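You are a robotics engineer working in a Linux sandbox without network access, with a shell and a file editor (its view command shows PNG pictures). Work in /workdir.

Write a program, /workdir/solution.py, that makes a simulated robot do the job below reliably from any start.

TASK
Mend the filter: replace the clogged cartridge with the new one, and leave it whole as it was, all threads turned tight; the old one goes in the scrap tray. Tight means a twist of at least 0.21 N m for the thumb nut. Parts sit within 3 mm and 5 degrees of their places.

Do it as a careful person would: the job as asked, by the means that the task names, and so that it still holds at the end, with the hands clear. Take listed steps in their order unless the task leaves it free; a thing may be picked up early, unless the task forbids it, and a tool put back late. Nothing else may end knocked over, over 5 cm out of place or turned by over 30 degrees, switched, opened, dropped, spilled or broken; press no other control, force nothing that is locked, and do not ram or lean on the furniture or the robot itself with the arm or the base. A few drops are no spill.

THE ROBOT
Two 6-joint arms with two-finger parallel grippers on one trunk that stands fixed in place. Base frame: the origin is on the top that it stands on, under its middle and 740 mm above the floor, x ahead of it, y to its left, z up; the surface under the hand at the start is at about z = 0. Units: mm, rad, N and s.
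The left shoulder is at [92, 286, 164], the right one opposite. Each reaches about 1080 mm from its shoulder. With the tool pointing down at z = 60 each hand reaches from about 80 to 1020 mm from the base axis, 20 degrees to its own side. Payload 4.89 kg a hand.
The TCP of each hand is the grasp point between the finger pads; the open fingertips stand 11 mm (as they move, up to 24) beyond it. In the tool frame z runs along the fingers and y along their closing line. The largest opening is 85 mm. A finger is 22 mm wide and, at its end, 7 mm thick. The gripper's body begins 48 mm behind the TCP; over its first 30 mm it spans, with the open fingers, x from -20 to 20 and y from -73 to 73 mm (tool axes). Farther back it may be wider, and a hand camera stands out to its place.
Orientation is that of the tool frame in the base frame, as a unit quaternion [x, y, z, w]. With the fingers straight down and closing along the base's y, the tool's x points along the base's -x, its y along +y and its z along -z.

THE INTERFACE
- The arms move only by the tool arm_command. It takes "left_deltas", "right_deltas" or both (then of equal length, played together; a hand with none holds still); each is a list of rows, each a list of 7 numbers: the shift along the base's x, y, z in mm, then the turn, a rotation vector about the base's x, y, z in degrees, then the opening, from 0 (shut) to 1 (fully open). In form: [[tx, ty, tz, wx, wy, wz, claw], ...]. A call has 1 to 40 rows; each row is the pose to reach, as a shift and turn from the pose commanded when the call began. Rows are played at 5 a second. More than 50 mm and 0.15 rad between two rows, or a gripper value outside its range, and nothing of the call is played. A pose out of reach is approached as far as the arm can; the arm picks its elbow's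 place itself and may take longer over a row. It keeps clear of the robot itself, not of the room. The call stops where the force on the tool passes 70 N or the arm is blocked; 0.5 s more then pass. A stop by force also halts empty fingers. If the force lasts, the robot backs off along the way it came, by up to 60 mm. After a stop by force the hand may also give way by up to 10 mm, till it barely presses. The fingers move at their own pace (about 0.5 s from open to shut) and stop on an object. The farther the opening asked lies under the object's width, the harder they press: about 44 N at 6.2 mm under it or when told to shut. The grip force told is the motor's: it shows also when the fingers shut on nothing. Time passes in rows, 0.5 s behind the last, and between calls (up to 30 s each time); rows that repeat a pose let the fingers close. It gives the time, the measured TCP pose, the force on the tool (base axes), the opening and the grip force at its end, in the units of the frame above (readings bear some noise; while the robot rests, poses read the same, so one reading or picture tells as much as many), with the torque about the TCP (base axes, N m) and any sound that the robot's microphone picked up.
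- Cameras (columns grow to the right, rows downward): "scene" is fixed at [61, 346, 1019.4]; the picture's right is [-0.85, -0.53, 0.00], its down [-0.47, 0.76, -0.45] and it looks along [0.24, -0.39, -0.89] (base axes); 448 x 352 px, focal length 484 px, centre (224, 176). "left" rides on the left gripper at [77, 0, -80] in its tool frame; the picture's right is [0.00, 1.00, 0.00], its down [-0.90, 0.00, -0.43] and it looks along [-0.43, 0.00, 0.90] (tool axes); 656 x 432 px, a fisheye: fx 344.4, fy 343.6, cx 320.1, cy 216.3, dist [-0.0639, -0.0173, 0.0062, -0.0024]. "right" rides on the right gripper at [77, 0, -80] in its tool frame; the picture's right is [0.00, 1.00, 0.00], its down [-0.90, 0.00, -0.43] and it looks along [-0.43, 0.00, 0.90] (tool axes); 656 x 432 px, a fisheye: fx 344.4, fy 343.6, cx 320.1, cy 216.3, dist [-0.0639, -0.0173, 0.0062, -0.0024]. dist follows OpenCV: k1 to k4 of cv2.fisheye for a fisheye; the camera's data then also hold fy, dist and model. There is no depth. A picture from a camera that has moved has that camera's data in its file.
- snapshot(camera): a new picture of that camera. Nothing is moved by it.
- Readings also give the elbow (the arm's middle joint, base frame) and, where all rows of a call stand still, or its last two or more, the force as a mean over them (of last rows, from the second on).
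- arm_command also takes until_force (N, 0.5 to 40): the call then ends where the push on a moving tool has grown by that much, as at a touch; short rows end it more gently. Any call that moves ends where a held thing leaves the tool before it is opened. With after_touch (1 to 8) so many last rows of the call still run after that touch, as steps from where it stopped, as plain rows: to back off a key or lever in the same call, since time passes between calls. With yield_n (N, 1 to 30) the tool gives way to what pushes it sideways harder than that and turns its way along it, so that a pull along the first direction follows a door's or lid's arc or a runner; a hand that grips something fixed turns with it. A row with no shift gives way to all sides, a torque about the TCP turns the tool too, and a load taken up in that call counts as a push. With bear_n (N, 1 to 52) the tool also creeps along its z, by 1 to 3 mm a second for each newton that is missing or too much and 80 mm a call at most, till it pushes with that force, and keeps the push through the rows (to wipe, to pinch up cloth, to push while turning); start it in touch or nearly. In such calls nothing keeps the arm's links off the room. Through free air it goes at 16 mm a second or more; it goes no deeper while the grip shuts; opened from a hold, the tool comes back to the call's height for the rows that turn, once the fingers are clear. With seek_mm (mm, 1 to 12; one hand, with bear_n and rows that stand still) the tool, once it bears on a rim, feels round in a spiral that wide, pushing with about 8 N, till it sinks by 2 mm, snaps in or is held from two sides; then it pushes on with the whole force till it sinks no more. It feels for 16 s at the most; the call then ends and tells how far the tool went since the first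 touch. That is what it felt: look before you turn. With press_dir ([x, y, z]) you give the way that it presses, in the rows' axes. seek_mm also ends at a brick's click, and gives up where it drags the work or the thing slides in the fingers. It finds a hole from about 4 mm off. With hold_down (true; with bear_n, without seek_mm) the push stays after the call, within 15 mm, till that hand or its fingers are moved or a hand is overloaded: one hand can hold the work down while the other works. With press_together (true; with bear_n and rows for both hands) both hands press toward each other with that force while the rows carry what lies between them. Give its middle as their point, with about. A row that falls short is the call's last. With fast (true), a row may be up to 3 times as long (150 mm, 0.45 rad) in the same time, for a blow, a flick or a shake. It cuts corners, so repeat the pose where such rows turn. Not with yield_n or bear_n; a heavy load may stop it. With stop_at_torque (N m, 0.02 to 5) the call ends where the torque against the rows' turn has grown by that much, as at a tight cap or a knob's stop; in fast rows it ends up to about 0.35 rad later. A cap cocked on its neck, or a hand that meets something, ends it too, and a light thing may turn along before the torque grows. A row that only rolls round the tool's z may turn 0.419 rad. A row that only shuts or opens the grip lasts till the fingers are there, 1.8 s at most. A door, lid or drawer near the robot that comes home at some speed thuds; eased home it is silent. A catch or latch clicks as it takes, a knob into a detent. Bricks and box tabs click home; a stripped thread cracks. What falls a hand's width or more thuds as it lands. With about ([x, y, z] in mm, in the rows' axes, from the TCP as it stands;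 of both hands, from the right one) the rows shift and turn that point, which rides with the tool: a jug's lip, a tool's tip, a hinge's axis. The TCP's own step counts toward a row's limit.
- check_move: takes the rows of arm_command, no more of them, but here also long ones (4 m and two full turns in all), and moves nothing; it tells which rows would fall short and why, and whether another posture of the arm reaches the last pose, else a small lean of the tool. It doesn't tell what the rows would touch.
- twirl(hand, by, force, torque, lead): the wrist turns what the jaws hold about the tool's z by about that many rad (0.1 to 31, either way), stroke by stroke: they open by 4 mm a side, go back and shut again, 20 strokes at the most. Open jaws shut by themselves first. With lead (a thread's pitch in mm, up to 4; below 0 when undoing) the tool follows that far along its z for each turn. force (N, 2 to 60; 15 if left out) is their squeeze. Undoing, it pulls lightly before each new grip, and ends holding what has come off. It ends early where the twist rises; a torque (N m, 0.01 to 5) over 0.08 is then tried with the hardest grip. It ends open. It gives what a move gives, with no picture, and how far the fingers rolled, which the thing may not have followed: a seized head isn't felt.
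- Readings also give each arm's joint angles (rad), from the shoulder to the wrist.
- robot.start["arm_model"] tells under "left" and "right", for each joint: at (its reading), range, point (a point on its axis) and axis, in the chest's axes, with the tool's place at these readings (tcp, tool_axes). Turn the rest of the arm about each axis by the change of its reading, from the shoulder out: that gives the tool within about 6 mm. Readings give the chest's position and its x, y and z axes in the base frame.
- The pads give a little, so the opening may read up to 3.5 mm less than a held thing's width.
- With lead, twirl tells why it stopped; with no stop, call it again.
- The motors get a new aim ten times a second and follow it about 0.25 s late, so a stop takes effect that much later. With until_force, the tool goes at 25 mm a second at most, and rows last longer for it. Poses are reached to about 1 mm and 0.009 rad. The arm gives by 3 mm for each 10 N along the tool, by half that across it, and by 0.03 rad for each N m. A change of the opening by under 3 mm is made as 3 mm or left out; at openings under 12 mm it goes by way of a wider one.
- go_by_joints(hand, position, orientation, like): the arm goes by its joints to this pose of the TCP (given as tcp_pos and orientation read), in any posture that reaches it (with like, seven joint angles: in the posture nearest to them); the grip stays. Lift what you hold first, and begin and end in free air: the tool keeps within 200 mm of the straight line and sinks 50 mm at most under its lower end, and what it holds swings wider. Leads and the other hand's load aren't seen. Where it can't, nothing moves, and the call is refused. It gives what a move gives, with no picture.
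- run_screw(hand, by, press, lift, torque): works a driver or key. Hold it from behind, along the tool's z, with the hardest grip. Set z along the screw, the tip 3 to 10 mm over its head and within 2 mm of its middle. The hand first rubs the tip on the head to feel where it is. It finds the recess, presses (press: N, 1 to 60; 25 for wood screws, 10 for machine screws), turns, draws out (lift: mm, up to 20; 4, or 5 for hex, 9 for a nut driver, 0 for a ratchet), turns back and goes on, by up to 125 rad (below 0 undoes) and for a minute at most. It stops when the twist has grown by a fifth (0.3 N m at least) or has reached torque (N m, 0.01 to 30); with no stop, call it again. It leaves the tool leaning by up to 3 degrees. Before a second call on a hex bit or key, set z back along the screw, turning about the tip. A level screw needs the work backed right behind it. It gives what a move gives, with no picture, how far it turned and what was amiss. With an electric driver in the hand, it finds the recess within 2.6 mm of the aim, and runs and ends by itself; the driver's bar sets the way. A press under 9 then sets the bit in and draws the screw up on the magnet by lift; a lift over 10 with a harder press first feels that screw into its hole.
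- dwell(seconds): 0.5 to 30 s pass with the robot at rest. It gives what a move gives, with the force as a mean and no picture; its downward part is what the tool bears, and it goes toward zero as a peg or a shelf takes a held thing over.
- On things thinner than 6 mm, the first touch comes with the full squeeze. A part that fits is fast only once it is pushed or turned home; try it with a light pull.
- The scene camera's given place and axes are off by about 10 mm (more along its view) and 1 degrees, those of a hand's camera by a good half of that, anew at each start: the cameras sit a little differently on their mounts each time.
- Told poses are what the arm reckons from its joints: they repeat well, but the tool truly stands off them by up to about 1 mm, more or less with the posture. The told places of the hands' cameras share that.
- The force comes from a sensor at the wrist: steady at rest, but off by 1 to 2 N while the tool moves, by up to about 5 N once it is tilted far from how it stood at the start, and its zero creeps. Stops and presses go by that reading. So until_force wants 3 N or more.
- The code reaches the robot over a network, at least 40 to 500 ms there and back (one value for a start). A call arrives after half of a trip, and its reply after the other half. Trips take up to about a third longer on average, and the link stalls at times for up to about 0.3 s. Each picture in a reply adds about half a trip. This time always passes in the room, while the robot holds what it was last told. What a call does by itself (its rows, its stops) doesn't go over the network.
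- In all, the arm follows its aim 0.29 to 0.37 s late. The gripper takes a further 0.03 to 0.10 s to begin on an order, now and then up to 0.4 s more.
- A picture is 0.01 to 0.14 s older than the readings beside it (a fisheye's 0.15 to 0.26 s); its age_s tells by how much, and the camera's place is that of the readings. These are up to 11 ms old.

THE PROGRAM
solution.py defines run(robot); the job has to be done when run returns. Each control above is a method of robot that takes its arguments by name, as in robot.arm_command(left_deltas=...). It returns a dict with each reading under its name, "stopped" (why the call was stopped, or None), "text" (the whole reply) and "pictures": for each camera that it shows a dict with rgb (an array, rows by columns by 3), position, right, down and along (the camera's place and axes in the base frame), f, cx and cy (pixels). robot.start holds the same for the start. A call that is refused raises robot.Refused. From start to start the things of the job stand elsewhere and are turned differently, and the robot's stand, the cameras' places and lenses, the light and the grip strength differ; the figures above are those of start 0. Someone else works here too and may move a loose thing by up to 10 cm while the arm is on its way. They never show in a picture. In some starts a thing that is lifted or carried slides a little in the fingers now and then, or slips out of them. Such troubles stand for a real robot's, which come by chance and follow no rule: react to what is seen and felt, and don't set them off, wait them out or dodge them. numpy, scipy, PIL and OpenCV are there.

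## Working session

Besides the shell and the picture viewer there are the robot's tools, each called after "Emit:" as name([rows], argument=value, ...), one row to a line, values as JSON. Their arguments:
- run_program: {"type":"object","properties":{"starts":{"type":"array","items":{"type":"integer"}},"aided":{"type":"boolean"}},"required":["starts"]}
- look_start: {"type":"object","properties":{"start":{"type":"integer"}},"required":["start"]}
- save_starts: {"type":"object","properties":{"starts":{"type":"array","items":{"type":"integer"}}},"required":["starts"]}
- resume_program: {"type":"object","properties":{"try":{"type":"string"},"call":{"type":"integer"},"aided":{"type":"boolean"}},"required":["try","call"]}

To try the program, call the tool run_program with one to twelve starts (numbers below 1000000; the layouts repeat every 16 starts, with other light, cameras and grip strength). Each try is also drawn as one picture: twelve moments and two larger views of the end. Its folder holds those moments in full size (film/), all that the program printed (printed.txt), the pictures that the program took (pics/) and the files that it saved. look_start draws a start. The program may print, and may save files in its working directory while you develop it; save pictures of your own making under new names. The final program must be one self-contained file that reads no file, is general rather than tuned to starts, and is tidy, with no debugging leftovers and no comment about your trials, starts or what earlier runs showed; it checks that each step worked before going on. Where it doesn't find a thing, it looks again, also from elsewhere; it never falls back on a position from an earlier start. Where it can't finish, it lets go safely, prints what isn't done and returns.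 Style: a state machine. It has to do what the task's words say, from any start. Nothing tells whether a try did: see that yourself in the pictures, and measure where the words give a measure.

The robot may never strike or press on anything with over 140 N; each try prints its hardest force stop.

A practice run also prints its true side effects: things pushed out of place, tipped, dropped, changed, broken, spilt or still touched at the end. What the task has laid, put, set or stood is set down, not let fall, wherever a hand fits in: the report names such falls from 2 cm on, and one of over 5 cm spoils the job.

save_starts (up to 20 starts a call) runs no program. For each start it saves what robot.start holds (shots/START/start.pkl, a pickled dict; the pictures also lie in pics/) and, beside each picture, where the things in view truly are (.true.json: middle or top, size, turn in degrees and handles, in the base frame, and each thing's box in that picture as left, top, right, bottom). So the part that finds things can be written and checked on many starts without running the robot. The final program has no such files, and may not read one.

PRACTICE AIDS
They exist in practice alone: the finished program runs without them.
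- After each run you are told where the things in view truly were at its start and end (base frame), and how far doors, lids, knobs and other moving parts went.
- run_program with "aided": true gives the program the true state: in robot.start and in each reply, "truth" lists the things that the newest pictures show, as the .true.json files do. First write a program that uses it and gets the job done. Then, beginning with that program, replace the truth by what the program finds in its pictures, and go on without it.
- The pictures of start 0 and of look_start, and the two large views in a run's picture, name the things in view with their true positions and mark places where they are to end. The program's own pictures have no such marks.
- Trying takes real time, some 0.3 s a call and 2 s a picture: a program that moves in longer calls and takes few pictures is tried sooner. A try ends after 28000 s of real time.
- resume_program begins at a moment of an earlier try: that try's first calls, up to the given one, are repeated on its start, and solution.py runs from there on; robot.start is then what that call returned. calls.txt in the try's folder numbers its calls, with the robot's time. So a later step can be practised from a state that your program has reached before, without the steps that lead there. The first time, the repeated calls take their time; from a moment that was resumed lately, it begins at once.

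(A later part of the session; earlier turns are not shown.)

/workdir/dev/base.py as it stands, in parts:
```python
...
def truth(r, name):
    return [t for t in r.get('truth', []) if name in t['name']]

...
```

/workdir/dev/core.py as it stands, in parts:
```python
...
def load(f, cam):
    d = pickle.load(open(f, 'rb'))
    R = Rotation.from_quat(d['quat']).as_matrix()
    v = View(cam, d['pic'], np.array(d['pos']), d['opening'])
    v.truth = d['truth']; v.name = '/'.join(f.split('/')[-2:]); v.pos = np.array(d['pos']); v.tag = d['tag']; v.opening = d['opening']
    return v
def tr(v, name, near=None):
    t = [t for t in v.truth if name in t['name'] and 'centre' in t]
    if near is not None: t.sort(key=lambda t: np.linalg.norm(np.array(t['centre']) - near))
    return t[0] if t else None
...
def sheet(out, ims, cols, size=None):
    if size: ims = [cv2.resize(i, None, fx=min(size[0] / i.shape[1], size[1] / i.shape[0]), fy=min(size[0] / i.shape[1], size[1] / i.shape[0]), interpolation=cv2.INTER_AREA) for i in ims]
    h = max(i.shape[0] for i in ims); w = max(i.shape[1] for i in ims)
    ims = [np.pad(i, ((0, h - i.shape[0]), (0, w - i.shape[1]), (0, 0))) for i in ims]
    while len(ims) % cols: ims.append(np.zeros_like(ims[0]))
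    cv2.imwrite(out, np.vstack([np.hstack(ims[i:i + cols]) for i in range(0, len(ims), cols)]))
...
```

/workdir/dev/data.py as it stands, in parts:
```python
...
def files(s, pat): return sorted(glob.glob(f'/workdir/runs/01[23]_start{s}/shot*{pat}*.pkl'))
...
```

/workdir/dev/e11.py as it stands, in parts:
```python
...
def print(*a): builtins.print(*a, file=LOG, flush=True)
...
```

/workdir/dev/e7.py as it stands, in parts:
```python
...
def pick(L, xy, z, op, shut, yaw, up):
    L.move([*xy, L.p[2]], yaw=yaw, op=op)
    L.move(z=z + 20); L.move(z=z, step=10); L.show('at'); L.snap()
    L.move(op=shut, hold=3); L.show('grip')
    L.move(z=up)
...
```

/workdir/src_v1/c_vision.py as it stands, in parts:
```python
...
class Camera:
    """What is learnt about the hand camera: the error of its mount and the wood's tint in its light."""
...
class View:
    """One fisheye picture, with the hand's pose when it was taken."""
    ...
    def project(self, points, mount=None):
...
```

Emit:
run_program(starts=[101,109,112,113,114,115,116,117,118,119,120,121], aided=true)

```text
start 101: the program ran to its end; ended at 1039 s after 460 calls; force stops 0; side effects: none; picture: runs/016_start101/film.png
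truly, at the start (base frame, mm): new cartridge middle [187.0, 52.0, 40.0], turned -84.0 degrees; blue filter bell middle [310.0, 95.0, 98.0], turned -90.0 degrees; yellow yoke middle [310.0, 95.0, 179.0], turned -90.0 degrees; thumb nut middle [310.0, 157.0, 191.0], turned -90.0 degrees; thumb nut middle [310.0, 33.0, 191.0], turned -90.0 degrees; scrap tray top [286.0, -71.0, 4.0], turned -95.0 degrees; filter leaflet middle [538.0, 201.0, 133.0], turned -104.0 degrees
truly, at the end (base frame, mm): blue filter bell middle [310.0, 94.0, 98.0], turned -90.0 degrees; yellow yoke middle [311.0, 96.0, 178.0], turned -90.0 degrees; thumb nut middle [310.0, 157.0, 191.0], turned -52.0 degrees; thumb nut middle [310.0, 33.0, 191.0], turned -45.0 degrees; clogged cartridge middle [286.0, -70.0, 44.0], turned -89.0 degrees; scrap tray top [286.0, -71.0, 4.0], turned -95.0 degrees; red bottle middle [330.0, -460.0, 64.0], turned -84.0 degrees; green bottle middle [335.0, -370.0, 64.0], turned -87.0 degrees; filter leaflet middle [538.0, 201.0, 133.0], turned -104.0 degrees; blue bottle middle [235.0, -460.0, 64.0], turned -94.0 degrees; yellow bottle middle [240.0, -370.0, 64.0], turned -99.0 degrees; scrap tray middle [286.0, -71.0, 15.0], turned -95.0 degrees; bottle leaflet middle [579.0, -705.0, 133.0], turned -90.0 degrees
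The filter is mended.

start 109: the program ran to its end; ended at 664 s after 402 calls; force stops 0; side effects: none; picture: runs/016_start109/film.png
truly, at the start (base frame, mm): new cartridge middle [248.0, -81.0, 40.0], turned 156.0 degrees; blue filter bell middle [310.0, 95.0, 98.0], turned -90.0 degrees; yellow yoke middle [310.0, 95.0, 179.0], turned -90.0 degrees; thumb nut middle [310.0, 157.0, 191.0], turned -90.0 degrees; thumb nut middle [310.0, 33.0, 191.0], turned -90.0 degrees; scrap tray top [372.0, -180.0, 4.0], turned -109.0 degrees; filter leaflet middle [587.0, -17.0, 133.0], turned -83.0 degrees; scrap tray middle [372.0, -180.0, 15.0], turned -109.0 degrees; green bottle middle [335.0, -370.0, 64.0], turned -87.0 degrees
truly, at the end (base frame, mm): new cartridge middle [311.0, 96.0, 64.0], turned 155.0 degrees; red end cap middle [311.0, 95.0, 115.0], turned -91.0 degrees; steel screen middle [622.0, 238.0, 33.0], turned -171.0 degrees; blue filter bell middle [129.0, 77.0, 74.0], turned -180.0 degrees; yellow yoke middle [469.0, 305.0, 6.0], turned -30.0 degrees; thumb nut middle [373.0, 249.0, 7.0], turned -104.0 degrees; thumb nut middle [182.0, -12.0, 7.0], turned -94.0 degrees; clogged cartridge middle [373.0, -180.0, 44.0], turned -90.0 degrees; scrap tray top [372.0, -180.0, 4.0], turned -109.0 degrees; scrap tray middle [372.0, -180.0, 15.0], turned -109.0 degrees; red bottle middle [330.0, -460.0, 64.0], turned -84.0 degrees; filter leaflet middle [587.0, -18.0, 133.0], turned -83.0 degrees; green bottle middle [335.0, -370.0, 64.0], turned -87.0 degrees; blue bottle middle [235.0, -460.0, 64.0], turned -94.0 degrees; yellow bottle middle [240.0, -370.0, 64.0], turned -99.0 degrees; bottle leaflet middle [579.0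, -705.0, 133.0], turned -90.0 degrees
T left thumb nut TABLE carry SLIP [310. 156. 239.]
T screen SEAT carry SLIP [600. 344. 278.]
.. screen make_room -> SEARCH
T screen SEAT search the screen is nowhere to be seen [ 370. -130.  380.]
.. screen make_room -> SEARCH
.. screen make_room -> SEARCH
T screen SEAT search the screen is nowhere to be seen [ 371. -130.  380.]
.. screen make_room -> SEARCH
.. screen make_room -> SEARCH
T screen SEAT search the screen is nowhere to be seen [ 370. -130.  380.]
.. screen make_room -> SEARCH
.. screen make_room -> SEARCH
T screen SEAT search the screen is nowhere to be seen [ 370. -129.  380.]
Stopped: the screen is nowhere to be seen.
Not done: the screen isn't fitted.
Not done: the bell isn't fitted.
Not done: the yoke isn't fitted.
Not done: the right thumb nut isn't fitted.
Not done: the left thumb nut isn't fitted.
Not done: the right thumb nut isn't turned tight.
Not done: the left thumb nut isn't turned tight.
Not done: the clogged cartridge isn't put in the scrap tray.

start 112: the program ran to its end; ended at 1056 s after 448 calls; force stops 0; side effects: none; picture: runs/016_start112/film.png
truly, at the start (base frame, mm): new cartridge middle [206.0, 170.0, 40.0], turned -67.0 degrees; blue filter bell middle [310.0, 95.0, 98.0], turned -90.0 degrees; yellow yoke middle [310.0, 95.0, 179.0], turned -90.0 degrees; thumb nut middle [310.0, 157.0, 191.0], turned -90.0 degrees; thumb nut middle [310.0, 33.0, 191.0], turned -90.0 degrees; scrap tray top [238.0, -102.0, 4.0], turned -79.0 degrees; filter leaflet middle [621.0, 53.0, 133.0], turned -90.0 degrees
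truly, at the end (base frame, mm): blue filter bell middle [311.0, 94.0, 98.0], turned -90.0 degrees; yellow yoke middle [310.0, 94.0, 179.0], turned -90.0 degrees; thumb nut middle [310.0, 157.0, 191.0], turned -49.0 degrees; thumb nut middle [310.0, 33.0, 191.0], turned -51.0 degrees; clogged cartridge middle [236.0, -98.0, 44.0], turned -90.0 degrees; scrap tray top [238.0, -102.0, 4.0], turned -79.0 degrees; red bottle middle [330.0, -460.0, 64.0], turned -84.0 degrees; green bottle middle [335.0, -370.0, 64.0], turned -87.0 degrees; blue bottle middle [235.0, -460.0, 64.0], turned -94.0 degrees; yellow bottle middle [240.0, -370.0, 64.0], turned -99.0 degrees; bottle leaflet middle [579.0, -705.0, 133.0], turned -90.0 degrees; filter leaflet middle [621.0, 53.0, 133.0], turned -90.0 degrees; scrap tray middle [238.0, -102.0, 15.0], turned -79.0 degrees
The filter is mended.

start 113: the program ran to its end; ended at 995 s after 474 calls; force stops 0; side effects: none; picture: runs/016_start113/film.png
truly, at the start (base frame, mm): new cartridge middle [266.0, -130.0, 40.0], turned -146.0 degrees; blue filter bell middle [310.0, 95.0, 98.0], turned -90.0 degrees; yellow yoke middle [310.0, 95.0, 179.0], turned -90.0 degrees; thumb nut middle [310.0, 157.0, 191.0], turned -90.0 degrees; thumb nut middle [310.0, 33.0, 191.0], turned -90.0 degrees; scrap tray top [394.0, -230.0, 4.0], turned -83.0 degrees; filter leaflet middle [634.0, 76.0, 133.0], turned -89.0 degrees; scrap tray middle [394.0, -230.0, 15.0], turned -83.0 degrees; green bottle middle [335.0, -370.0, 64.0], turned -87.0 degrees
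truly, at the end (base frame, mm): blue filter bell middle [311.0, 94.0, 98.0], turned -88.0 degrees; yellow yoke middle [311.0, 96.0, 179.0], turned -90.0 degrees; thumb nut middle [310.0, 157.0, 191.0], turned -124.0 degrees; thumb nut middle [310.0, 33.0, 191.0], turned -44.0 degrees; clogged cartridge middle [394.0, -231.0, 44.0], turned -90.0 degrees; scrap tray top [394.0, -230.0, 4.0], turned -83.0 degrees; red bottle middle [330.0, -460.0, 64.0], turned -84.0 degrees; green bottle middle [335.0, -370.0, 64.0], turned -87.0 degrees; blue bottle middle [235.0, -460.0, 64.0], turned -94.0 degrees; yellow bottle middle [240.0, -370.0, 64.0], turned -99.0 degrees; bottle leaflet middle [579.0, -705.0, 133.0], turned -90.0 degrees; filter leaflet middle [634.0, 76.0, 133.0], turned -89.0 degrees
T left thumb nut TABLE put_down SLIP [368. 252. 125.]
T yoke TABLE carry SLIP [311.  96. 239.]
T end cap SEAT carry SLIP [150.  76. 101.]
The filter is mended.

start 114: the program ran to its end; ended at 953 s after 454 calls; force stops 0; side effects: none; picture: runs/016_start114/film.png
truly, at the start (base frame, mm): new cartridge middle [169.0, -31.0, 40.0], turned 118.0 degrees; blue filter bell middle [310.0, 95.0, 98.0], turned -90.0 degrees; yellow yoke middle [310.0, 95.0, 179.0], turned -90.0 degrees; thumb nut middle [310.0, 157.0, 191.0], turned -90.0 degrees; thumb nut middle [310.0, 33.0, 191.0], turned -90.0 degrees; scrap tray top [369.0, -100.0, 4.0], turned -108.0 degrees; filter leaflet middle [562.0, 9.0, 133.0], turned -89.0 degrees; scrap tray middle [369.0, -100.0, 15.0], turned -108.0 degrees
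truly, at the end (base frame, mm): blue filter bell middle [310.0, 94.0, 98.0], turned -89.0 degrees; yellow yoke middle [311.0, 95.0, 178.0], turned -90.0 degrees; thumb nut middle [310.0, 157.0, 191.0], turned -50.0 degrees; thumb nut middle [310.0, 33.0, 191.0], turned -53.0 degrees; clogged cartridge middle [371.0, -102.0, 44.0], turned -90.0 degrees; scrap tray top [369.0, -100.0, 4.0], turned -108.0 degrees; red bottle middle [330.0, -460.0, 64.0], turned -84.0 degrees; green bottle middle [335.0, -370.0, 64.0], turned -87.0 degrees; filter leaflet middle [562.0, 9.0, 133.0], turned -89.0 degrees; blue bottle middle [235.0, -460.0, 64.0], turned -94.0 degrees; yellow bottle middle [240.0, -370.0, 64.0], turned -99.0 degrees; bottle leaflet middle [579.0, -705.0, 133.0], turned -90.0 degrees; scrap tray middle [369.0, -100.0, 15.0], turned -108.0 degrees
The filter is mended.

start 115: the program ran to its end; ended at 978 s after 498 calls; force stops 0; side effects: none; picture: runs/016_start115/film.png
truly, at the start (base frame, mm): new cartridge middle [223.0, -113.0, 40.0], turned 161.0 degrees; blue filter bell middle [310.0, 95.0, 98.0], turned -90.0 degrees; yellow yoke middle [310.0, 95.0, 179.0], turned -90.0 degrees; thumb nut middle [310.0, 157.0, 191.0], turned -90.0 degrees; thumb nut middle [310.0, 33.0, 191.0], turned -90.0 degrees; scrap tray top [352.0, -100.0, 4.0], turned 6.0 degrees; filter leaflet middle [617.0, -12.0, 133.0], turned -85.0 degrees; scrap tray middle [352.0, -100.0, 15.0], turned 6.0 degrees; green bottle middle [335.0, -370.0, 64.0], turned -87.0 degrees
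truly, at the end (base frame, mm): blue filter bell middle [311.0, 94.0, 98.0], turned -90.0 degrees; yellow yoke middle [311.0, 95.0, 178.0], turned -90.0 degrees; thumb nut middle [310.0, 157.0, 191.0], turned -45.0 degrees; thumb nut middle [310.0, 33.0, 191.0], turned -47.0 degrees; clogged cartridge middle [350.0, -100.0, 44.0], turned -90.0 degrees; scrap tray top [352.0, -100.0, 4.0], turned 6.0 degrees; red bottle middle [330.0, -460.0, 64.0], turned -84.0 degrees; green bottle middle [335.0, -370.0, 64.0], turned -87.0 degrees; blue bottle middle [235.0, -460.0, 64.0], turned -94.0 degrees; yellow bottle middle [240.0, -370.0, 64.0], turned -99.0 degrees; bottle leaflet middle [579.0, -705.0, 133.0], turned -90.0 degrees; scrap tray middle [352.0, -100.0, 15.0], turned 6.0 degrees; filter leaflet middle [617.0, -12.0, 133.0], turned -85.0 degrees
T end cap SEAT carry SLIP [436. 202. 112.]
T screen SEAT carry SLIP [601. 351. 203.]
T left thumb nut SEAT carry SLIP [371. 259. 123.]
The filter is mended.

start 116: the program ran to its end; ended at 1111 s after 480 calls; force stops 0; side effects: none; picture: runs/016_start116/film.png
truly, at the start (base frame, mm): new cartridge middle [240.0, -146.0, 40.0], turned 129.0 degrees; blue filter bell middle [310.0, 95.0, 98.0], turned -90.0 degrees; yellow yoke middle [310.0, 95.0, 179.0], turned -90.0 degrees; thumb nut middle [310.0, 157.0, 191.0], turned -90.0 degrees; thumb nut middle [310.0, 33.0, 191.0], turned -90.0 degrees; scrap tray top [418.0, -125.0, 4.0], turned -100.0 degrees; scrap tray middle [418.0, -125.0, 15.0], turned -100.0 degrees; filter leaflet middle [594.0, 199.0, 133.0], turned -100.0 degrees; green bottle middle [335.0, -370.0, 64.0], turned -87.0 degrees
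truly, at the end (base frame, mm): blue filter bell middle [310.0, 95.0, 98.0], turned -90.0 degrees; yellow yoke middle [310.0, 95.0, 178.0], turned -90.0 degrees; thumb nut middle [310.0, 157.0, 191.0], turned -51.0 degrees; thumb nut middle [310.0, 33.0, 191.0], turned -42.0 degrees; clogged cartridge middle [417.0, -126.0, 44.0], turned -89.0 degrees; scrap tray top [418.0, -125.0, 4.0], turned -100.0 degrees; red bottle middle [330.0, -460.0, 64.0], turned -84.0 degrees; green bottle middle [335.0, -370.0, 64.0], turned -87.0 degrees; blue bottle middle [235.0, -460.0, 64.0], turned -94.0 degrees; yellow bottle middle [240.0, -370.0, 64.0], turned -99.0 degrees; bottle leaflet middle [579.0, -705.0, 133.0], turned -90.0 degrees; filter leaflet middle [594.0, 199.0, 133.0], turned -100.0 degrees
.. end cap grip -> LOCATE
The filter is mended.

start 117: the program ran to its end; ended at 1024 s after 456 calls; force stops 0; side effects: none; picture: runs/016_start117/film.png
truly, at the start (base frame, mm): new cartridge middle [187.0, 52.0, 40.0], turned -84.0 degrees; blue filter bell middle [310.0, 95.0, 98.0], turned -90.0 degrees; yellow yoke middle [310.0, 95.0, 179.0], turned -90.0 degrees; thumb nut middle [310.0, 157.0, 191.0], turned -90.0 degrees; thumb nut middle [310.0, 33.0, 191.0], turned -90.0 degrees; scrap tray top [286.0, -71.0, 4.0], turned -95.0 degrees; filter leaflet middle [538.0, 201.0, 133.0], turned -104.0 degrees; scrap tray middle [286.0, -71.0, 15.0], turned -95.0 degrees
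truly, at the end (base frame, mm): blue filter bell middle [310.0, 94.0, 98.0], turned -90.0 degrees; yellow yoke middle [311.0, 95.0, 179.0], turned -90.0 degrees; thumb nut middle [310.0, 157.0, 191.0], turned -53.0 degrees; thumb nut middle [310.0, 33.0, 191.0], turned -49.0 degrees; clogged cartridge middle [285.0, -73.0, 44.0], turned -90.0 degrees; scrap tray top [286.0, -71.0, 4.0], turned -95.0 degrees; red bottle middle [330.0, -460.0, 64.0], turned -84.0 degrees; green bottle middle [335.0, -370.0, 64.0], turned -87.0 degrees; filter leaflet middle [538.0, 201.0, 133.0], turned -104.0 degrees; blue bottle middle [235.0, -460.0, 64.0], turned -94.0 degrees; yellow bottle middle [240.0, -370.0, 64.0], turned -99.0 degrees; scrap tray middle [286.0, -71.0, 15.0], turned -95.0 degrees; bottle leaflet middle [579.0, -705.0, 133.0], turned -90.0 degrees
T end cap TABLE put_down SLIP [ 313. -225.   59.]
The filter is mended.

start 118: the program ran to its end; ended at 941 s after 480 calls; force stops 0; side effects: none; picture: runs/016_start118/film.png
truly, at the start (base frame, mm): new cartridge middle [426.0, -29.0, 40.0], turned -171.0 degrees; blue filter bell middle [310.0, 95.0, 98.0], turned -90.0 degrees; yellow yoke middle [310.0, 95.0, 179.0], turned -90.0 degrees; thumb nut middle [310.0, 157.0, 191.0], turned -90.0 degrees; thumb nut middle [310.0, 33.0, 191.0], turned -90.0 degrees; scrap tray top [343.0, -162.0, 4.0], turned -54.0 degrees; filter leaflet middle [606.0, 172.0, 133.0], turned -93.0 degrees; scrap tray middle [343.0, -162.0, 15.0], turned -54.0 degrees
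truly, at the end (base frame, mm): blue filter bell middle [311.0, 94.0, 98.0], turned -88.0 degrees; yellow yoke middle [310.0, 94.0, 179.0], turned -89.0 degrees; thumb nut middle [373.0, 260.0, 7.0], turned -107.0 degrees; thumb nut middle [248.0, -57.0, 7.0], turned -91.0 degrees; clogged cartridge middle [343.0, -161.0, 44.0], turned -90.0 degrees; scrap tray top [343.0, -162.0, 4.0], turned -54.0 degrees; scrap tray middle [343.0, -162.0, 15.0], turned -54.0 degrees; yellow bottle middle [240.0, -370.0, 64.0], turned -99.0 degrees; green bottle middle [335.0, -370.0, 64.0], turned -87.0 degrees; red bottle middle [330.0, -460.0, 64.0], turned -84.0 degrees; blue bottle middle [235.0, -460.0, 64.0], turned -94.0 degrees; bottle leaflet middle [579.0, -705.0, 133.0], turned -90.0 degrees; filter leaflet middle [606.0, 172.0, 133.0], turned -93.0 degrees
T yoke TABLE carry SLIP [310.  95. 239.]
T end cap TABLE carry SLIP [277. -46. 245.]
T right thumb nut SEAT carry SLIP [202. -50. 164.]
.. right thumb nut put_down -> CARRY
.. right thumb nut put_down -> CARRY
.. right thumb nut put_down -> CARRY
.. right thumb nut put_down -> CARRY
.. right thumb nut put_down -> CARRY
.. right thumb nut put_down -> CARRY
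.. right thumb nut put_down -> CARRY
Stopped: stopped in row 8 (left hand): the held thing left the tool; the commanded pose is now the measured one.
Not done: the right thumb nut isn't fitted.
Not done: the left thumb nut isn't fitted.
Not done: the right thumb nut isn't turned tight.
Not done: the left thumb nut isn't turned tight.
Not done: the clogged cartridge isn't put in the scrap tray.

start 119: the program ran to its end; ended at 1051 s after 476 calls; force stops 0; side effects: none; picture: runs/016_start119/film.png
truly, at the start (base frame, mm): new cartridge middle [202.0, -41.0, 40.0], turned 13.0 degrees; blue filter bell middle [310.0, 95.0, 98.0], turned -90.0 degrees; yellow yoke middle [310.0, 95.0, 179.0], turned -90.0 degrees; thumb nut middle [310.0, 157.0, 191.0], turned -90.0 degrees; thumb nut middle [310.0, 33.0, 191.0], turned -90.0 degrees; scrap tray top [347.0, -148.0, 4.0], turned -94.0 degrees; filter leaflet middle [549.0, -71.0, 133.0], turned -89.0 degrees; green bottle middle [335.0, -370.0, 64.0], turned -87.0 degrees; scrap tray middle [347.0, -148.0, 15.0], turned -94.0 degrees
truly, at the end (base frame, mm): blue filter bell middle [309.0, 94.0, 98.0], turned -90.0 degrees; yellow yoke middle [309.0, 94.0, 178.0], turned -90.0 degrees; thumb nut middle [310.0, 157.0, 191.0], turned -51.0 degrees; thumb nut middle [310.0, 33.0, 191.0], turned -48.0 degrees; clogged cartridge middle [350.0, -147.0, 44.0], turned -90.0 degrees; scrap tray top [347.0, -148.0, 4.0], turned -94.0 degrees; red bottle middle [330.0, -460.0, 64.0], turned -84.0 degrees; green bottle middle [335.0, -370.0, 64.0], turned -87.0 degrees; blue bottle middle [235.0, -460.0, 64.0], turned -94.0 degrees; yellow bottle middle [240.0, -370.0, 64.0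], turned -99.0 degrees; filter leaflet middle [549.0, -71.0, 133.0], turned -89.0 degrees; bottle leaflet middle [579.0, -705.0, 133.0], turned -90.0 degrees
T left thumb nut SEAT carry SLIP [372. 256. 122.]
The filter is mended.

start 120: the program ran to its end; ended at 1021 s after 465 calls; force stops 0; side effects: none; picture: runs/016_start120/film.png
truly, at the start (base frame, mm): new cartridge middle [252.0, -48.0, 40.0], turned -117.0 degrees; blue filter bell middle [310.0, 95.0, 98.0], turned -90.0 degrees; yellow yoke middle [310.0, 95.0, 179.0], turned -90.0 degrees; thumb nut middle [310.0, 157.0, 191.0], turned -90.0 degrees; thumb nut middle [310.0, 33.0, 191.0], turned -90.0 degrees; scrap tray top [389.0, -220.0, 4.0], turned -98.0 degrees; filter leaflet middle [561.0, 119.0, 133.0], turned -100.0 degrees; scrap tray middle [389.0, -220.0, 15.0], turned -98.0 degrees; green bottle middle [335.0, -370.0, 64.0], turned -87.0 degrees
truly, at the end (base frame, mm): blue filter bell middle [311.0, 94.0, 98.0], turned -90.0 degrees; yellow yoke middle [311.0, 95.0, 178.0], turned -90.0 degrees; thumb nut middle [310.0, 157.0, 191.0], turned -53.0 degrees; thumb nut middle [310.0, 33.0, 191.0], turned -43.0 degrees; clogged cartridge middle [388.0, -219.0, 44.0], turned -90.0 degrees; scrap tray top [389.0, -220.0, 4.0], turned -98.0 degrees; red bottle middle [330.0, -460.0, 64.0], turned -84.0 degrees; green bottle middle [335.0, -370.0, 64.0], turned -87.0 degrees; filter leaflet middle [561.0, 119.0, 133.0], turned -100.0 degrees; blue bottle middle [235.0, -460.0, 64.0], turned -94.0 degrees; yellow bottle middle [240.0, -370.0, 64.0], turned -99.0 degrees; bottle leaflet middle [579.0, -705.0, 133.0], turned -90.0 degrees
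.. bell grip -> LOCATE
The filter is mended.

start 121: the program ran to its end; ended at 945 s after 458 calls; force stops 0; side effects: none; picture: runs/016_start121/film.png
truly, at the start (base frame, mm): new cartridge middle [296.0, -117.0, 40.0], turned -44.0 degrees; blue filter bell middle [310.0, 95.0, 98.0], turned -90.0 degrees; yellow yoke middle [310.0, 95.0, 179.0], turned -90.0 degrees; thumb nut middle [310.0, 157.0, 191.0], turned -90.0 degrees; thumb nut middle [310.0, 33.0, 191.0], turned -90.0 degrees; scrap tray top [440.0, -222.0, 4.0], turned -92.0 degrees; filter leaflet middle [548.0, 156.0, 133.0], turned -93.0 degrees; scrap tray middle [440.0, -222.0, 15.0], turned -92.0 degrees; green bottle middle [335.0, -370.0, 64.0], turned -87.0 degrees
truly, at the end (base frame, mm): blue filter bell middle [310.0, 94.0, 98.0], turned -90.0 degrees; yellow yoke middle [311.0, 95.0, 179.0], turned -90.0 degrees; thumb nut middle [310.0, 157.0, 191.0], turned -95.0 degrees; thumb nut middle [310.0, 33.0, 191.0], turned -49.0 degrees; clogged cartridge middle [442.0, -223.0, 44.0], turned -90.0 degrees; scrap tray top [440.0, -222.0, 4.0], turned -92.0 degrees; red bottle middle [330.0, -460.0, 64.0], turned -84.0 degrees; green bottle middle [335.0, -370.0, 64.0], turned -87.0 degrees; filter leaflet middle [548.0, 156.0, 133.0], turned -93.0 degrees; blue bottle middle [235.0, -460.0, 64.0], turned -94.0 degrees; yellow bottle middle [240.0, -370.0, 64.0], turned -99.0 degrees; bottle leaflet middle [579.0, -705.0, 133.0], turned -90.0 degrees
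T left thumb nut TABLE put_down SLIP [368. 248. 219.]
The filter is mended.
```

```bash
cd /workdir; python3 dev/sum.py 016 | sed 's/check; //g; s/check//g' | cut -c1-260; grep -A44 "^CARRY right thumb nut/SEAT" runs/016_start118/log.txt | head -48 | sed 's/stopped in row.*asked.*got/TOUCH/' | cut -c1-200; echo; grep -A8 "^CARRY screen/SEAT" runs/016_start109/log.txt | cut -c1-250
```

```text
016_start101 tight ['7:0.36', '15:0.35', '9:0.40'] | 
016_start109 tight [] | CARRY yoke d=[-0.2 -0.  -3.3] q0.7 lean0.0; PUT_DOWN yoke d=[-0.1  0.3 -2.5] q0.74 lean0.0; 
016_start112 tight ['9:0.39', '7:0.37', '4:0.43'] | 
016_start113 tight ['7:0.38', '9:0.36', '9:0.41'] | PUT_DOWN clogg d=[ 0.2  0.3 -4.6] q0.53 lean0.0
016_start114 tight ['10:0.41', '8:0.36', '4:0.45'] | 
016_start115 tight ['8:0.41', '13:0.40', '10:0.41'] | PUT_DOWN yoke d=[-0.3  0.3 -2.9] q0.82 lean0.0
016_start116 tight ['9:0.37', '8:0.37', '8:0.42'] | CARRY end cap d=[-1.5  2.6  0.9] q0.45 lean0.0
016_start117 tight ['9:0.37', '9:0.35', '4:0.37'] | PUT_DOWN end c d=[0.8 1.2 4. ] q0.45 lean0.0
016_start118 tight [] | CARRY yoke d=[-0.2 -0.2 -3.1] q0.81 lean0.0; CARRY bell d=[-0.2 -0.8 -3.4] q0.59 lean0.0; regrip CARRY right thumb nut/SEAT; regrip CARRY right thumb nut/SEAT; regrip CARRY right thumb nut/SEAT; regrip CARRY right thumb nut/SEAT; regrip
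016_start119 tight ['8:0.41', '15:0.40', '10:0.39'] | 
016_start120 tight ['7:0.36', '16:0.40', '9:0.39'] | 
016_start121 tight ['9:0.41', '10:0.38', '4:0.42'] | PUT_DOWN clogg d=[-0.   0.1 -4.9] q0.58 lean0.0; CARRY new cart d=[-1.7 -1.4 -3.7] q0.31 lean0.0; PUT_DOWN new c d=[ 0.2  0.3 -6.8] q0.56 lean0.0
CARRY right thumb nut/SEAT t=613.0 call=312 aim=[200.9 -48.7  25.5] yaw=-45 pitch=0 place=[200.9 -48.7   0. ]
   call 313 t 615.1 tcp [201.5, -49.7, 163.6] open 0.0 F [-0.6, -0.6, -0.6] Mz 0.0 stopped in row 8 (left hand): the held thing left the tool; the commanded pose is now the measured one TRUE [256.0, -
   TROUBLE stopped in row 8 (left hand): the held thing left the tool; the commanded pose is now the measured one
RECOVER right thumb nut/SEAT t=615.1 call=313 aim=[201.5 -49.7 163.6] yaw=-45 pitch=0 place=[200.9 -48.7   0. ]
SEARCH right thumb nut/SEAT t=618.5 call=315 aim=[201.6 -49.4 238.7] yaw=-45 pitch=0 place=[200.9 -48.7   0. ]
   spot#318 right thumb nut True [256.4 -22.9   0. ] TRUE [256.0, -23.0] z0.0 tilt 180 yaw 4.0
LOCATE right thumb nut/SEAT t=620.1 call=318 aim=[201.6 -49.4 320. ] yaw=-57 pitch=0 place=[256.4 -22.9   0. ]
   fit#322 nut [255.9 -22.5   0. ] d=[-0.5  0.4  0. ] lean 0.0 q 0.47 tint 0.98 TRUE [256.0, -23.0] z0.0 tilt 180 yaw 4.0
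   fit#322 nut [255.8 -22.7   0.8] d=[-0.1 -0.2  0.8] lean 0.7 q 0.48 tint 0.98 TRUE [256.0, -23.0] z0.0 tilt 180 yaw 4.0
GRIP right thumb nut/SEAT t=631.3 call=322 aim=[256.4 -22.9  95.5] yaw=60 pitch=0 place=[255.9 -22.5   0. ]
   fit#325 nut [256.  -22.2   0. ] d=[0.1 0.3 0. ] lean 0.0 q 0.42 tint 0.97 TRUE [256.0, -23.0] z0.0 tilt 180 yaw 4.0
CARRY right thumb nut/SEAT t=638.0 call=326 aim=[255.9 -22.5  25.5] yaw=60 pitch=0 place=[255.9 -22.5   0. ]
   check: left hand would fall short: row 8, 9, 10 (row 8: joint 6 at its end (1 is at the shoulder); short by 1.0 mm and 1.326 rad; another posture of the arm reaches th
   fit#331 nut [310.5  33.  214.5] d=[0.1 0.3 0.4] lean 0.4 q 0.65 tint 0.80 TRUE [310.0, 33.0] z214.0 tilt 180 yaw 49.0
   fit#331 nut [310.4  33.3 214.2] d=[-0.   0.6  0.1] lean 0.0 q 0.64 tint 0.80 TRUE [310.0, 33.0] z214.0 tilt 180 yaw 49.0
   landing (array([310.2,  33.3, 191.5]), -44.98131557999977) regrip False -> PUT_DOWN
PUT_DOWN right thumb nut/SEAT t=643.5 call=331 aim=[310.2  33.3 239.5] yaw=105 pitch=0 place=[255.9 -22.5   0. ]
CARRY right thumb nut/SEAT t=646.8 call=333 aim=[310.2  33.3 209. ] yaw=105 pitch=0 place=[255.9 -22.5   0. ]
   fit#337 nut [247.7 -56.4 214.3] d=[-0.2  0.   0.8] lean 0.2 q 0.55 tint 0.98 TRUE [248.0, -57.0] z213.0 tilt 180 yaw -101.0
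   fit#337 nut [247.8 -56.4 214.3] d=[-0.1 -0.   0.8] lean 0.0 q 0.54 tint 0.98 TRUE [248.0, -57.0] z213.0 tilt 180 yaw -101.0
   bare 1.00
   landing (array([248., -56.,   0.]), np.float64(165.0)) regrip True -> PUT_DOWN
PUT_DOWN right thumb nut/SEAT t=653.7 call=337 aim=[248.  -56.  239.5] yaw=-45 pitch=0 place=[255.9 -22.5   0. ]
   call 339 t 664.5 tcp [248.6, -56.2, 25.3] open 28.0 F [0.2, -0.8, 0.9] Mz 0.0 TOUCH TRUE [249.0, -57.0] z0.0 tilt 180 yaw -101.0
   fit#340 nut [248.6 -56.3   0.5] d=[-0.  -0.1  0.7] lean 0.3 q 0.59 tint 0.91 TRUE [249.0, -57.0] z0.0 tilt 180 yaw -101.0
   fit#340 nut [248.7 -56.4   0.3] d=[ 0.1 -0.2  0.5] lean 0.0 q 0.59 tint 0.91 TRUE [249.0, -57.0] z0.0 tilt 180 yaw -101.0
LOCATE right thumb nut/SEAT t=666.3 call=341 aim=[248.  -56.   25.3] yaw=-45 pitch=0 place=[248. -56.   0.]
   fit#344 nut [248.7 -56.6   0. ] d=[ 0.7 -0.6  0. ] lean 0.0 q 0.60 tint 0.98 TRUE [249.0, -57.0] z0.0 tilt 180 yaw -101.0
   fit#344 nut [248.7 -56.7   0. ] d=[-0.  -0.1  0. ] lean 0.3 q 0.60 tint 0.98 TRUE [249.0, -57.0] z0.0 tilt 180 yaw -101.0
GRIP right thumb nut/SEAT t=668.4 call=344 aim=[248.  -56.   95.5] yaw=-45 pitch=0 place=[248.7 -56.6   0. ]
   fit#347 nut [248.6 -56.7   0. ] d=[-0.1 -0.1  0. ] lean 0.0 q 0.60 tint 0.94 TRUE [249.0, -57.0] z0.0 tilt 180 yaw -101.0
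CARRY right thumb nut/SEAT t=675.3 call=348 aim=[248.7 -56.6  25.5] yaw=-45 pitch=0 place=[248.7 -56.6   0. ]
   fit#352 nut [311.2  33.1 214.4] d=[1.  0.  0.6] lean 0.1 q 0.52 tint 0.88 TRUE [311.0, 33.0] z214.0 tilt 180 yaw 125.0
   fit#352 nut [311.1  33.1 214.3] d=[0.9 0.  0.5] lean 0.0 q 0.51 tint 0.88 TRUE [311.0, 33.0] z214.0 tilt 180 yaw 125.0
   landing (array([310.2,  33.3, 191.5]), 30.018684420000227) regrip False -> PUT_DOWN
PUT_DOWN right thumb nut/SEAT t=683.0 call=352 aim=[310.2  33.3 239.5] yaw=-180 pitch=0 place=[248.7 -56.6   0. ]
CARRY right thumb nut/SEAT t=686.2 call=354 aim=[310.2  33.3 209. ] yaw=-180 pitch=0 place=[248.7 -56.6   0. ]
   fit#358 nut [247.  -55.8 215. ] d=[-0.8  0.6  0.7] lean 0.1 q 0.63 tint 0.90 TRUE [248.0, -56.0] z214.0 tilt 180 yaw -100.0
   fit#358 nut [247.  -55.8 215. ] d=[-0.8  0.6  0.7] lean 0.0 q 0.63 tint 0.90 TRUE [248.0, -56.0] z214.0 tilt 180 yaw -100.0
   bare 1.00
   landing (array([248., -56.,   0.]), np.float64(165.0)) regrip True -> PUT_DOWN
PUT_DOWN right thumb nut/SEAT t=692.5 call=358 aim=[248.  -56.  239.5] yaw=-45 pitch=0 place=[248.7 -56.6   0. ]
   call 360 t 703.4 tcp [248.6, -56.0, 25.5] open 28.0 F [0.4, -0.8, 1.7] Mz 0.01 TOUCH TRUE [248.0, -56.0] z0.0 tilt 180 yaw -100.0
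   fit#361 nut [248.1 -55.6   0.3] d=[-0.5  0.4  0.3] lean 0.1 q 0.53 tint 0.92 TRUE [248.0, -56.0] z0.0 tilt 180 yaw -100.0
   fit#361 nut [248.2 -55.7   0.2] d=[-0.4  0.3  0.2] lean 0.0 q 0.54 tint 0.92 TRUE [248.0, -56.0] z0.0 tilt 180 yaw -100.0
LOCATE right thumb nut/SEAT t=705.0 call=362 aim=[248.  -56.   25.5] yaw=-45 pitch=0 place=[248. -56.   0.]
   fit#365 nut [248.2 -55.9   0. ] d=[0.2 0.1 0. ] lean 0.0 q 0.64 tint 0.98 TRUE [248.0, -56.0] z0.0 tilt 180 yaw -100.0
   fit#365 nut [248.2 -55.9  -0. ] d=[ 0. -0. -0.] lean 0.2 q 0.64 tint 0.98 TRUE [248.0, -56.0] z0.0 tilt 180 yaw -100.0

CARRY screen/SEAT t=517.7 call=259 aim=[599.8 344.4 136. ] yaw=15 pitch=0 place=[599.8 344.4   2. ]
   call 260 t 519.9 tcp [599.8, 344.0, 278.2] open 0.0 F [-0.2, 0.9, -0.4] Mz -0.01 stopped in row 9 (left hand): the held thing left the tool; the commanded pose is now the measured one TRUE [621.0, 237.0] z-11.0 tilt 88 yaw -171.0
   TROUBLE stopped in row 9 (left hand): the held thing left the tool; the commanded pose is now the measured one
RECOVER screen/SEAT t=519.9 call=260 aim=[599.8 344.  278.2] yaw=15 pitch=0 place=[599.8 344.4   2. ]
SEARCH screen/SEAT t=521.2 call=261 aim=[599.8 344.  278.2] yaw=15 pitch=0 place=[599.8 344.4   2. ]
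   spot#264 screen False [599.8 344.4   2. ] TRUE [622.0, 238.0] z-11.0 tilt 88 yaw -171.0
   spot#267 screen True [628.7 246.3   0. ] TRUE [622.0, 238.0] z-11.0 tilt 88 yaw -171.0
LOCATE screen/SEAT t=527.1 call=267 aim=[599.8 344.  320. ] yaw=126 pitch=0 place=[628.7 246.3   0. ]
   check: left hand would fall short: row 8, 9, 10, 11 (row 8: joint 6 at its end (1 is at the shoulder); short by 7.0 mm and 1.972 rad; another posture of the arm reache
```

```bash
cd /workdir && cat > dev/runs.py <<'E'
from core import *
def views(run, pick=lambda m: True):
    d = f'/workdir/runs/{run}/'
    M = pickle.load(open(d + 'meta.pkl', 'rb')); files = sorted(glob.glob(d + 'pics/*_left.png'))[1:]
    assert len(files) == len(M), (len(files), len(M))
    import json
    def pic(m, f): return dict(m['lens'], rgb=cv2.imread(f)[:, :, ::-1].copy())
    cam = Camera(pic(M[0], files[0]), M[0]['pos'], Rotation.from_quat(M[0]['quat']).as_matrix())
    cam.mount = pickle.load(open(d + 'gauge.pkl', 'rb'))[0]
    for m, f in list(zip(M, files))[:4]: View(cam, pic(m, f), m['pos'], m['opening'])
    out = []
    for m, f in zip(M, files):
        if pick(m):
            v = View(cam, pic(m, f), m['pos'], m['opening']); v.m = m; v.truth = m['truth']; v.file = f; out.append(v)
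    return out
def crop(v, p, half=40, scale=4):
    u = v.project(np.array(p, float)[None])[0]; im = cv2.getRectSubPix(np.ascontiguousarray(v.picture['rgb'][:, :, ::-1]), (2 * half, 2 * half), tuple(map(float, u)))
    return np.ascontiguousarray(cv2.resize(im, None, fx=scale, fy=scale, interpolation=cv2.INTER_CUBIC)[::-1, ::-1])
E
cd dev && python3 - <<'E'
from runs import *
V = views('016_start118', lambda m: m['thing'] == 'right thumb nut' and m['state'] in ('locate', 'grip', 'carry') and 80 < m['call'] < 353)
ims = []
for v in V:
    t = tr(v, 'nut', v.tcp)
    im = crop(v, t['centre'], 50, 3); cv2.putText(im, f"{v.m['call']} {v.m['state']} tilt{t['tilt']}", (3, 14), 0, .5, (255, 255, 255), 1); ims.append(im)
V = views('016_start109', lambda m: m['thing'] == 'screen' and m['state'] in ('search',))
print(V[0].truth[0], [t for t in V[0].truth if 'screen' in t['name']])
for v in V[:3]: ims.append(crop(v, (622, 238, 33), 100, 1.5))
sheet('../pics/v.png', ims, 5)
E
```

```text
{'name': 'new cartridge', 'centre': [311.0, 96.0, 64.0], 'size': [52.0, 52.0, 80.0], 'yaw': 155.0, 'tilt': 0, 'foot_top_z': [24.0, 104.0]} [{'name': 'steel screen', 'centre': [622.0, 238.0, 33.0], 'size': [62.0, 62.0, 123.0], 'yaw': -171.0, 'tilt': 88, 'foot_top_z': [-11.0, 76.0]}]
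```

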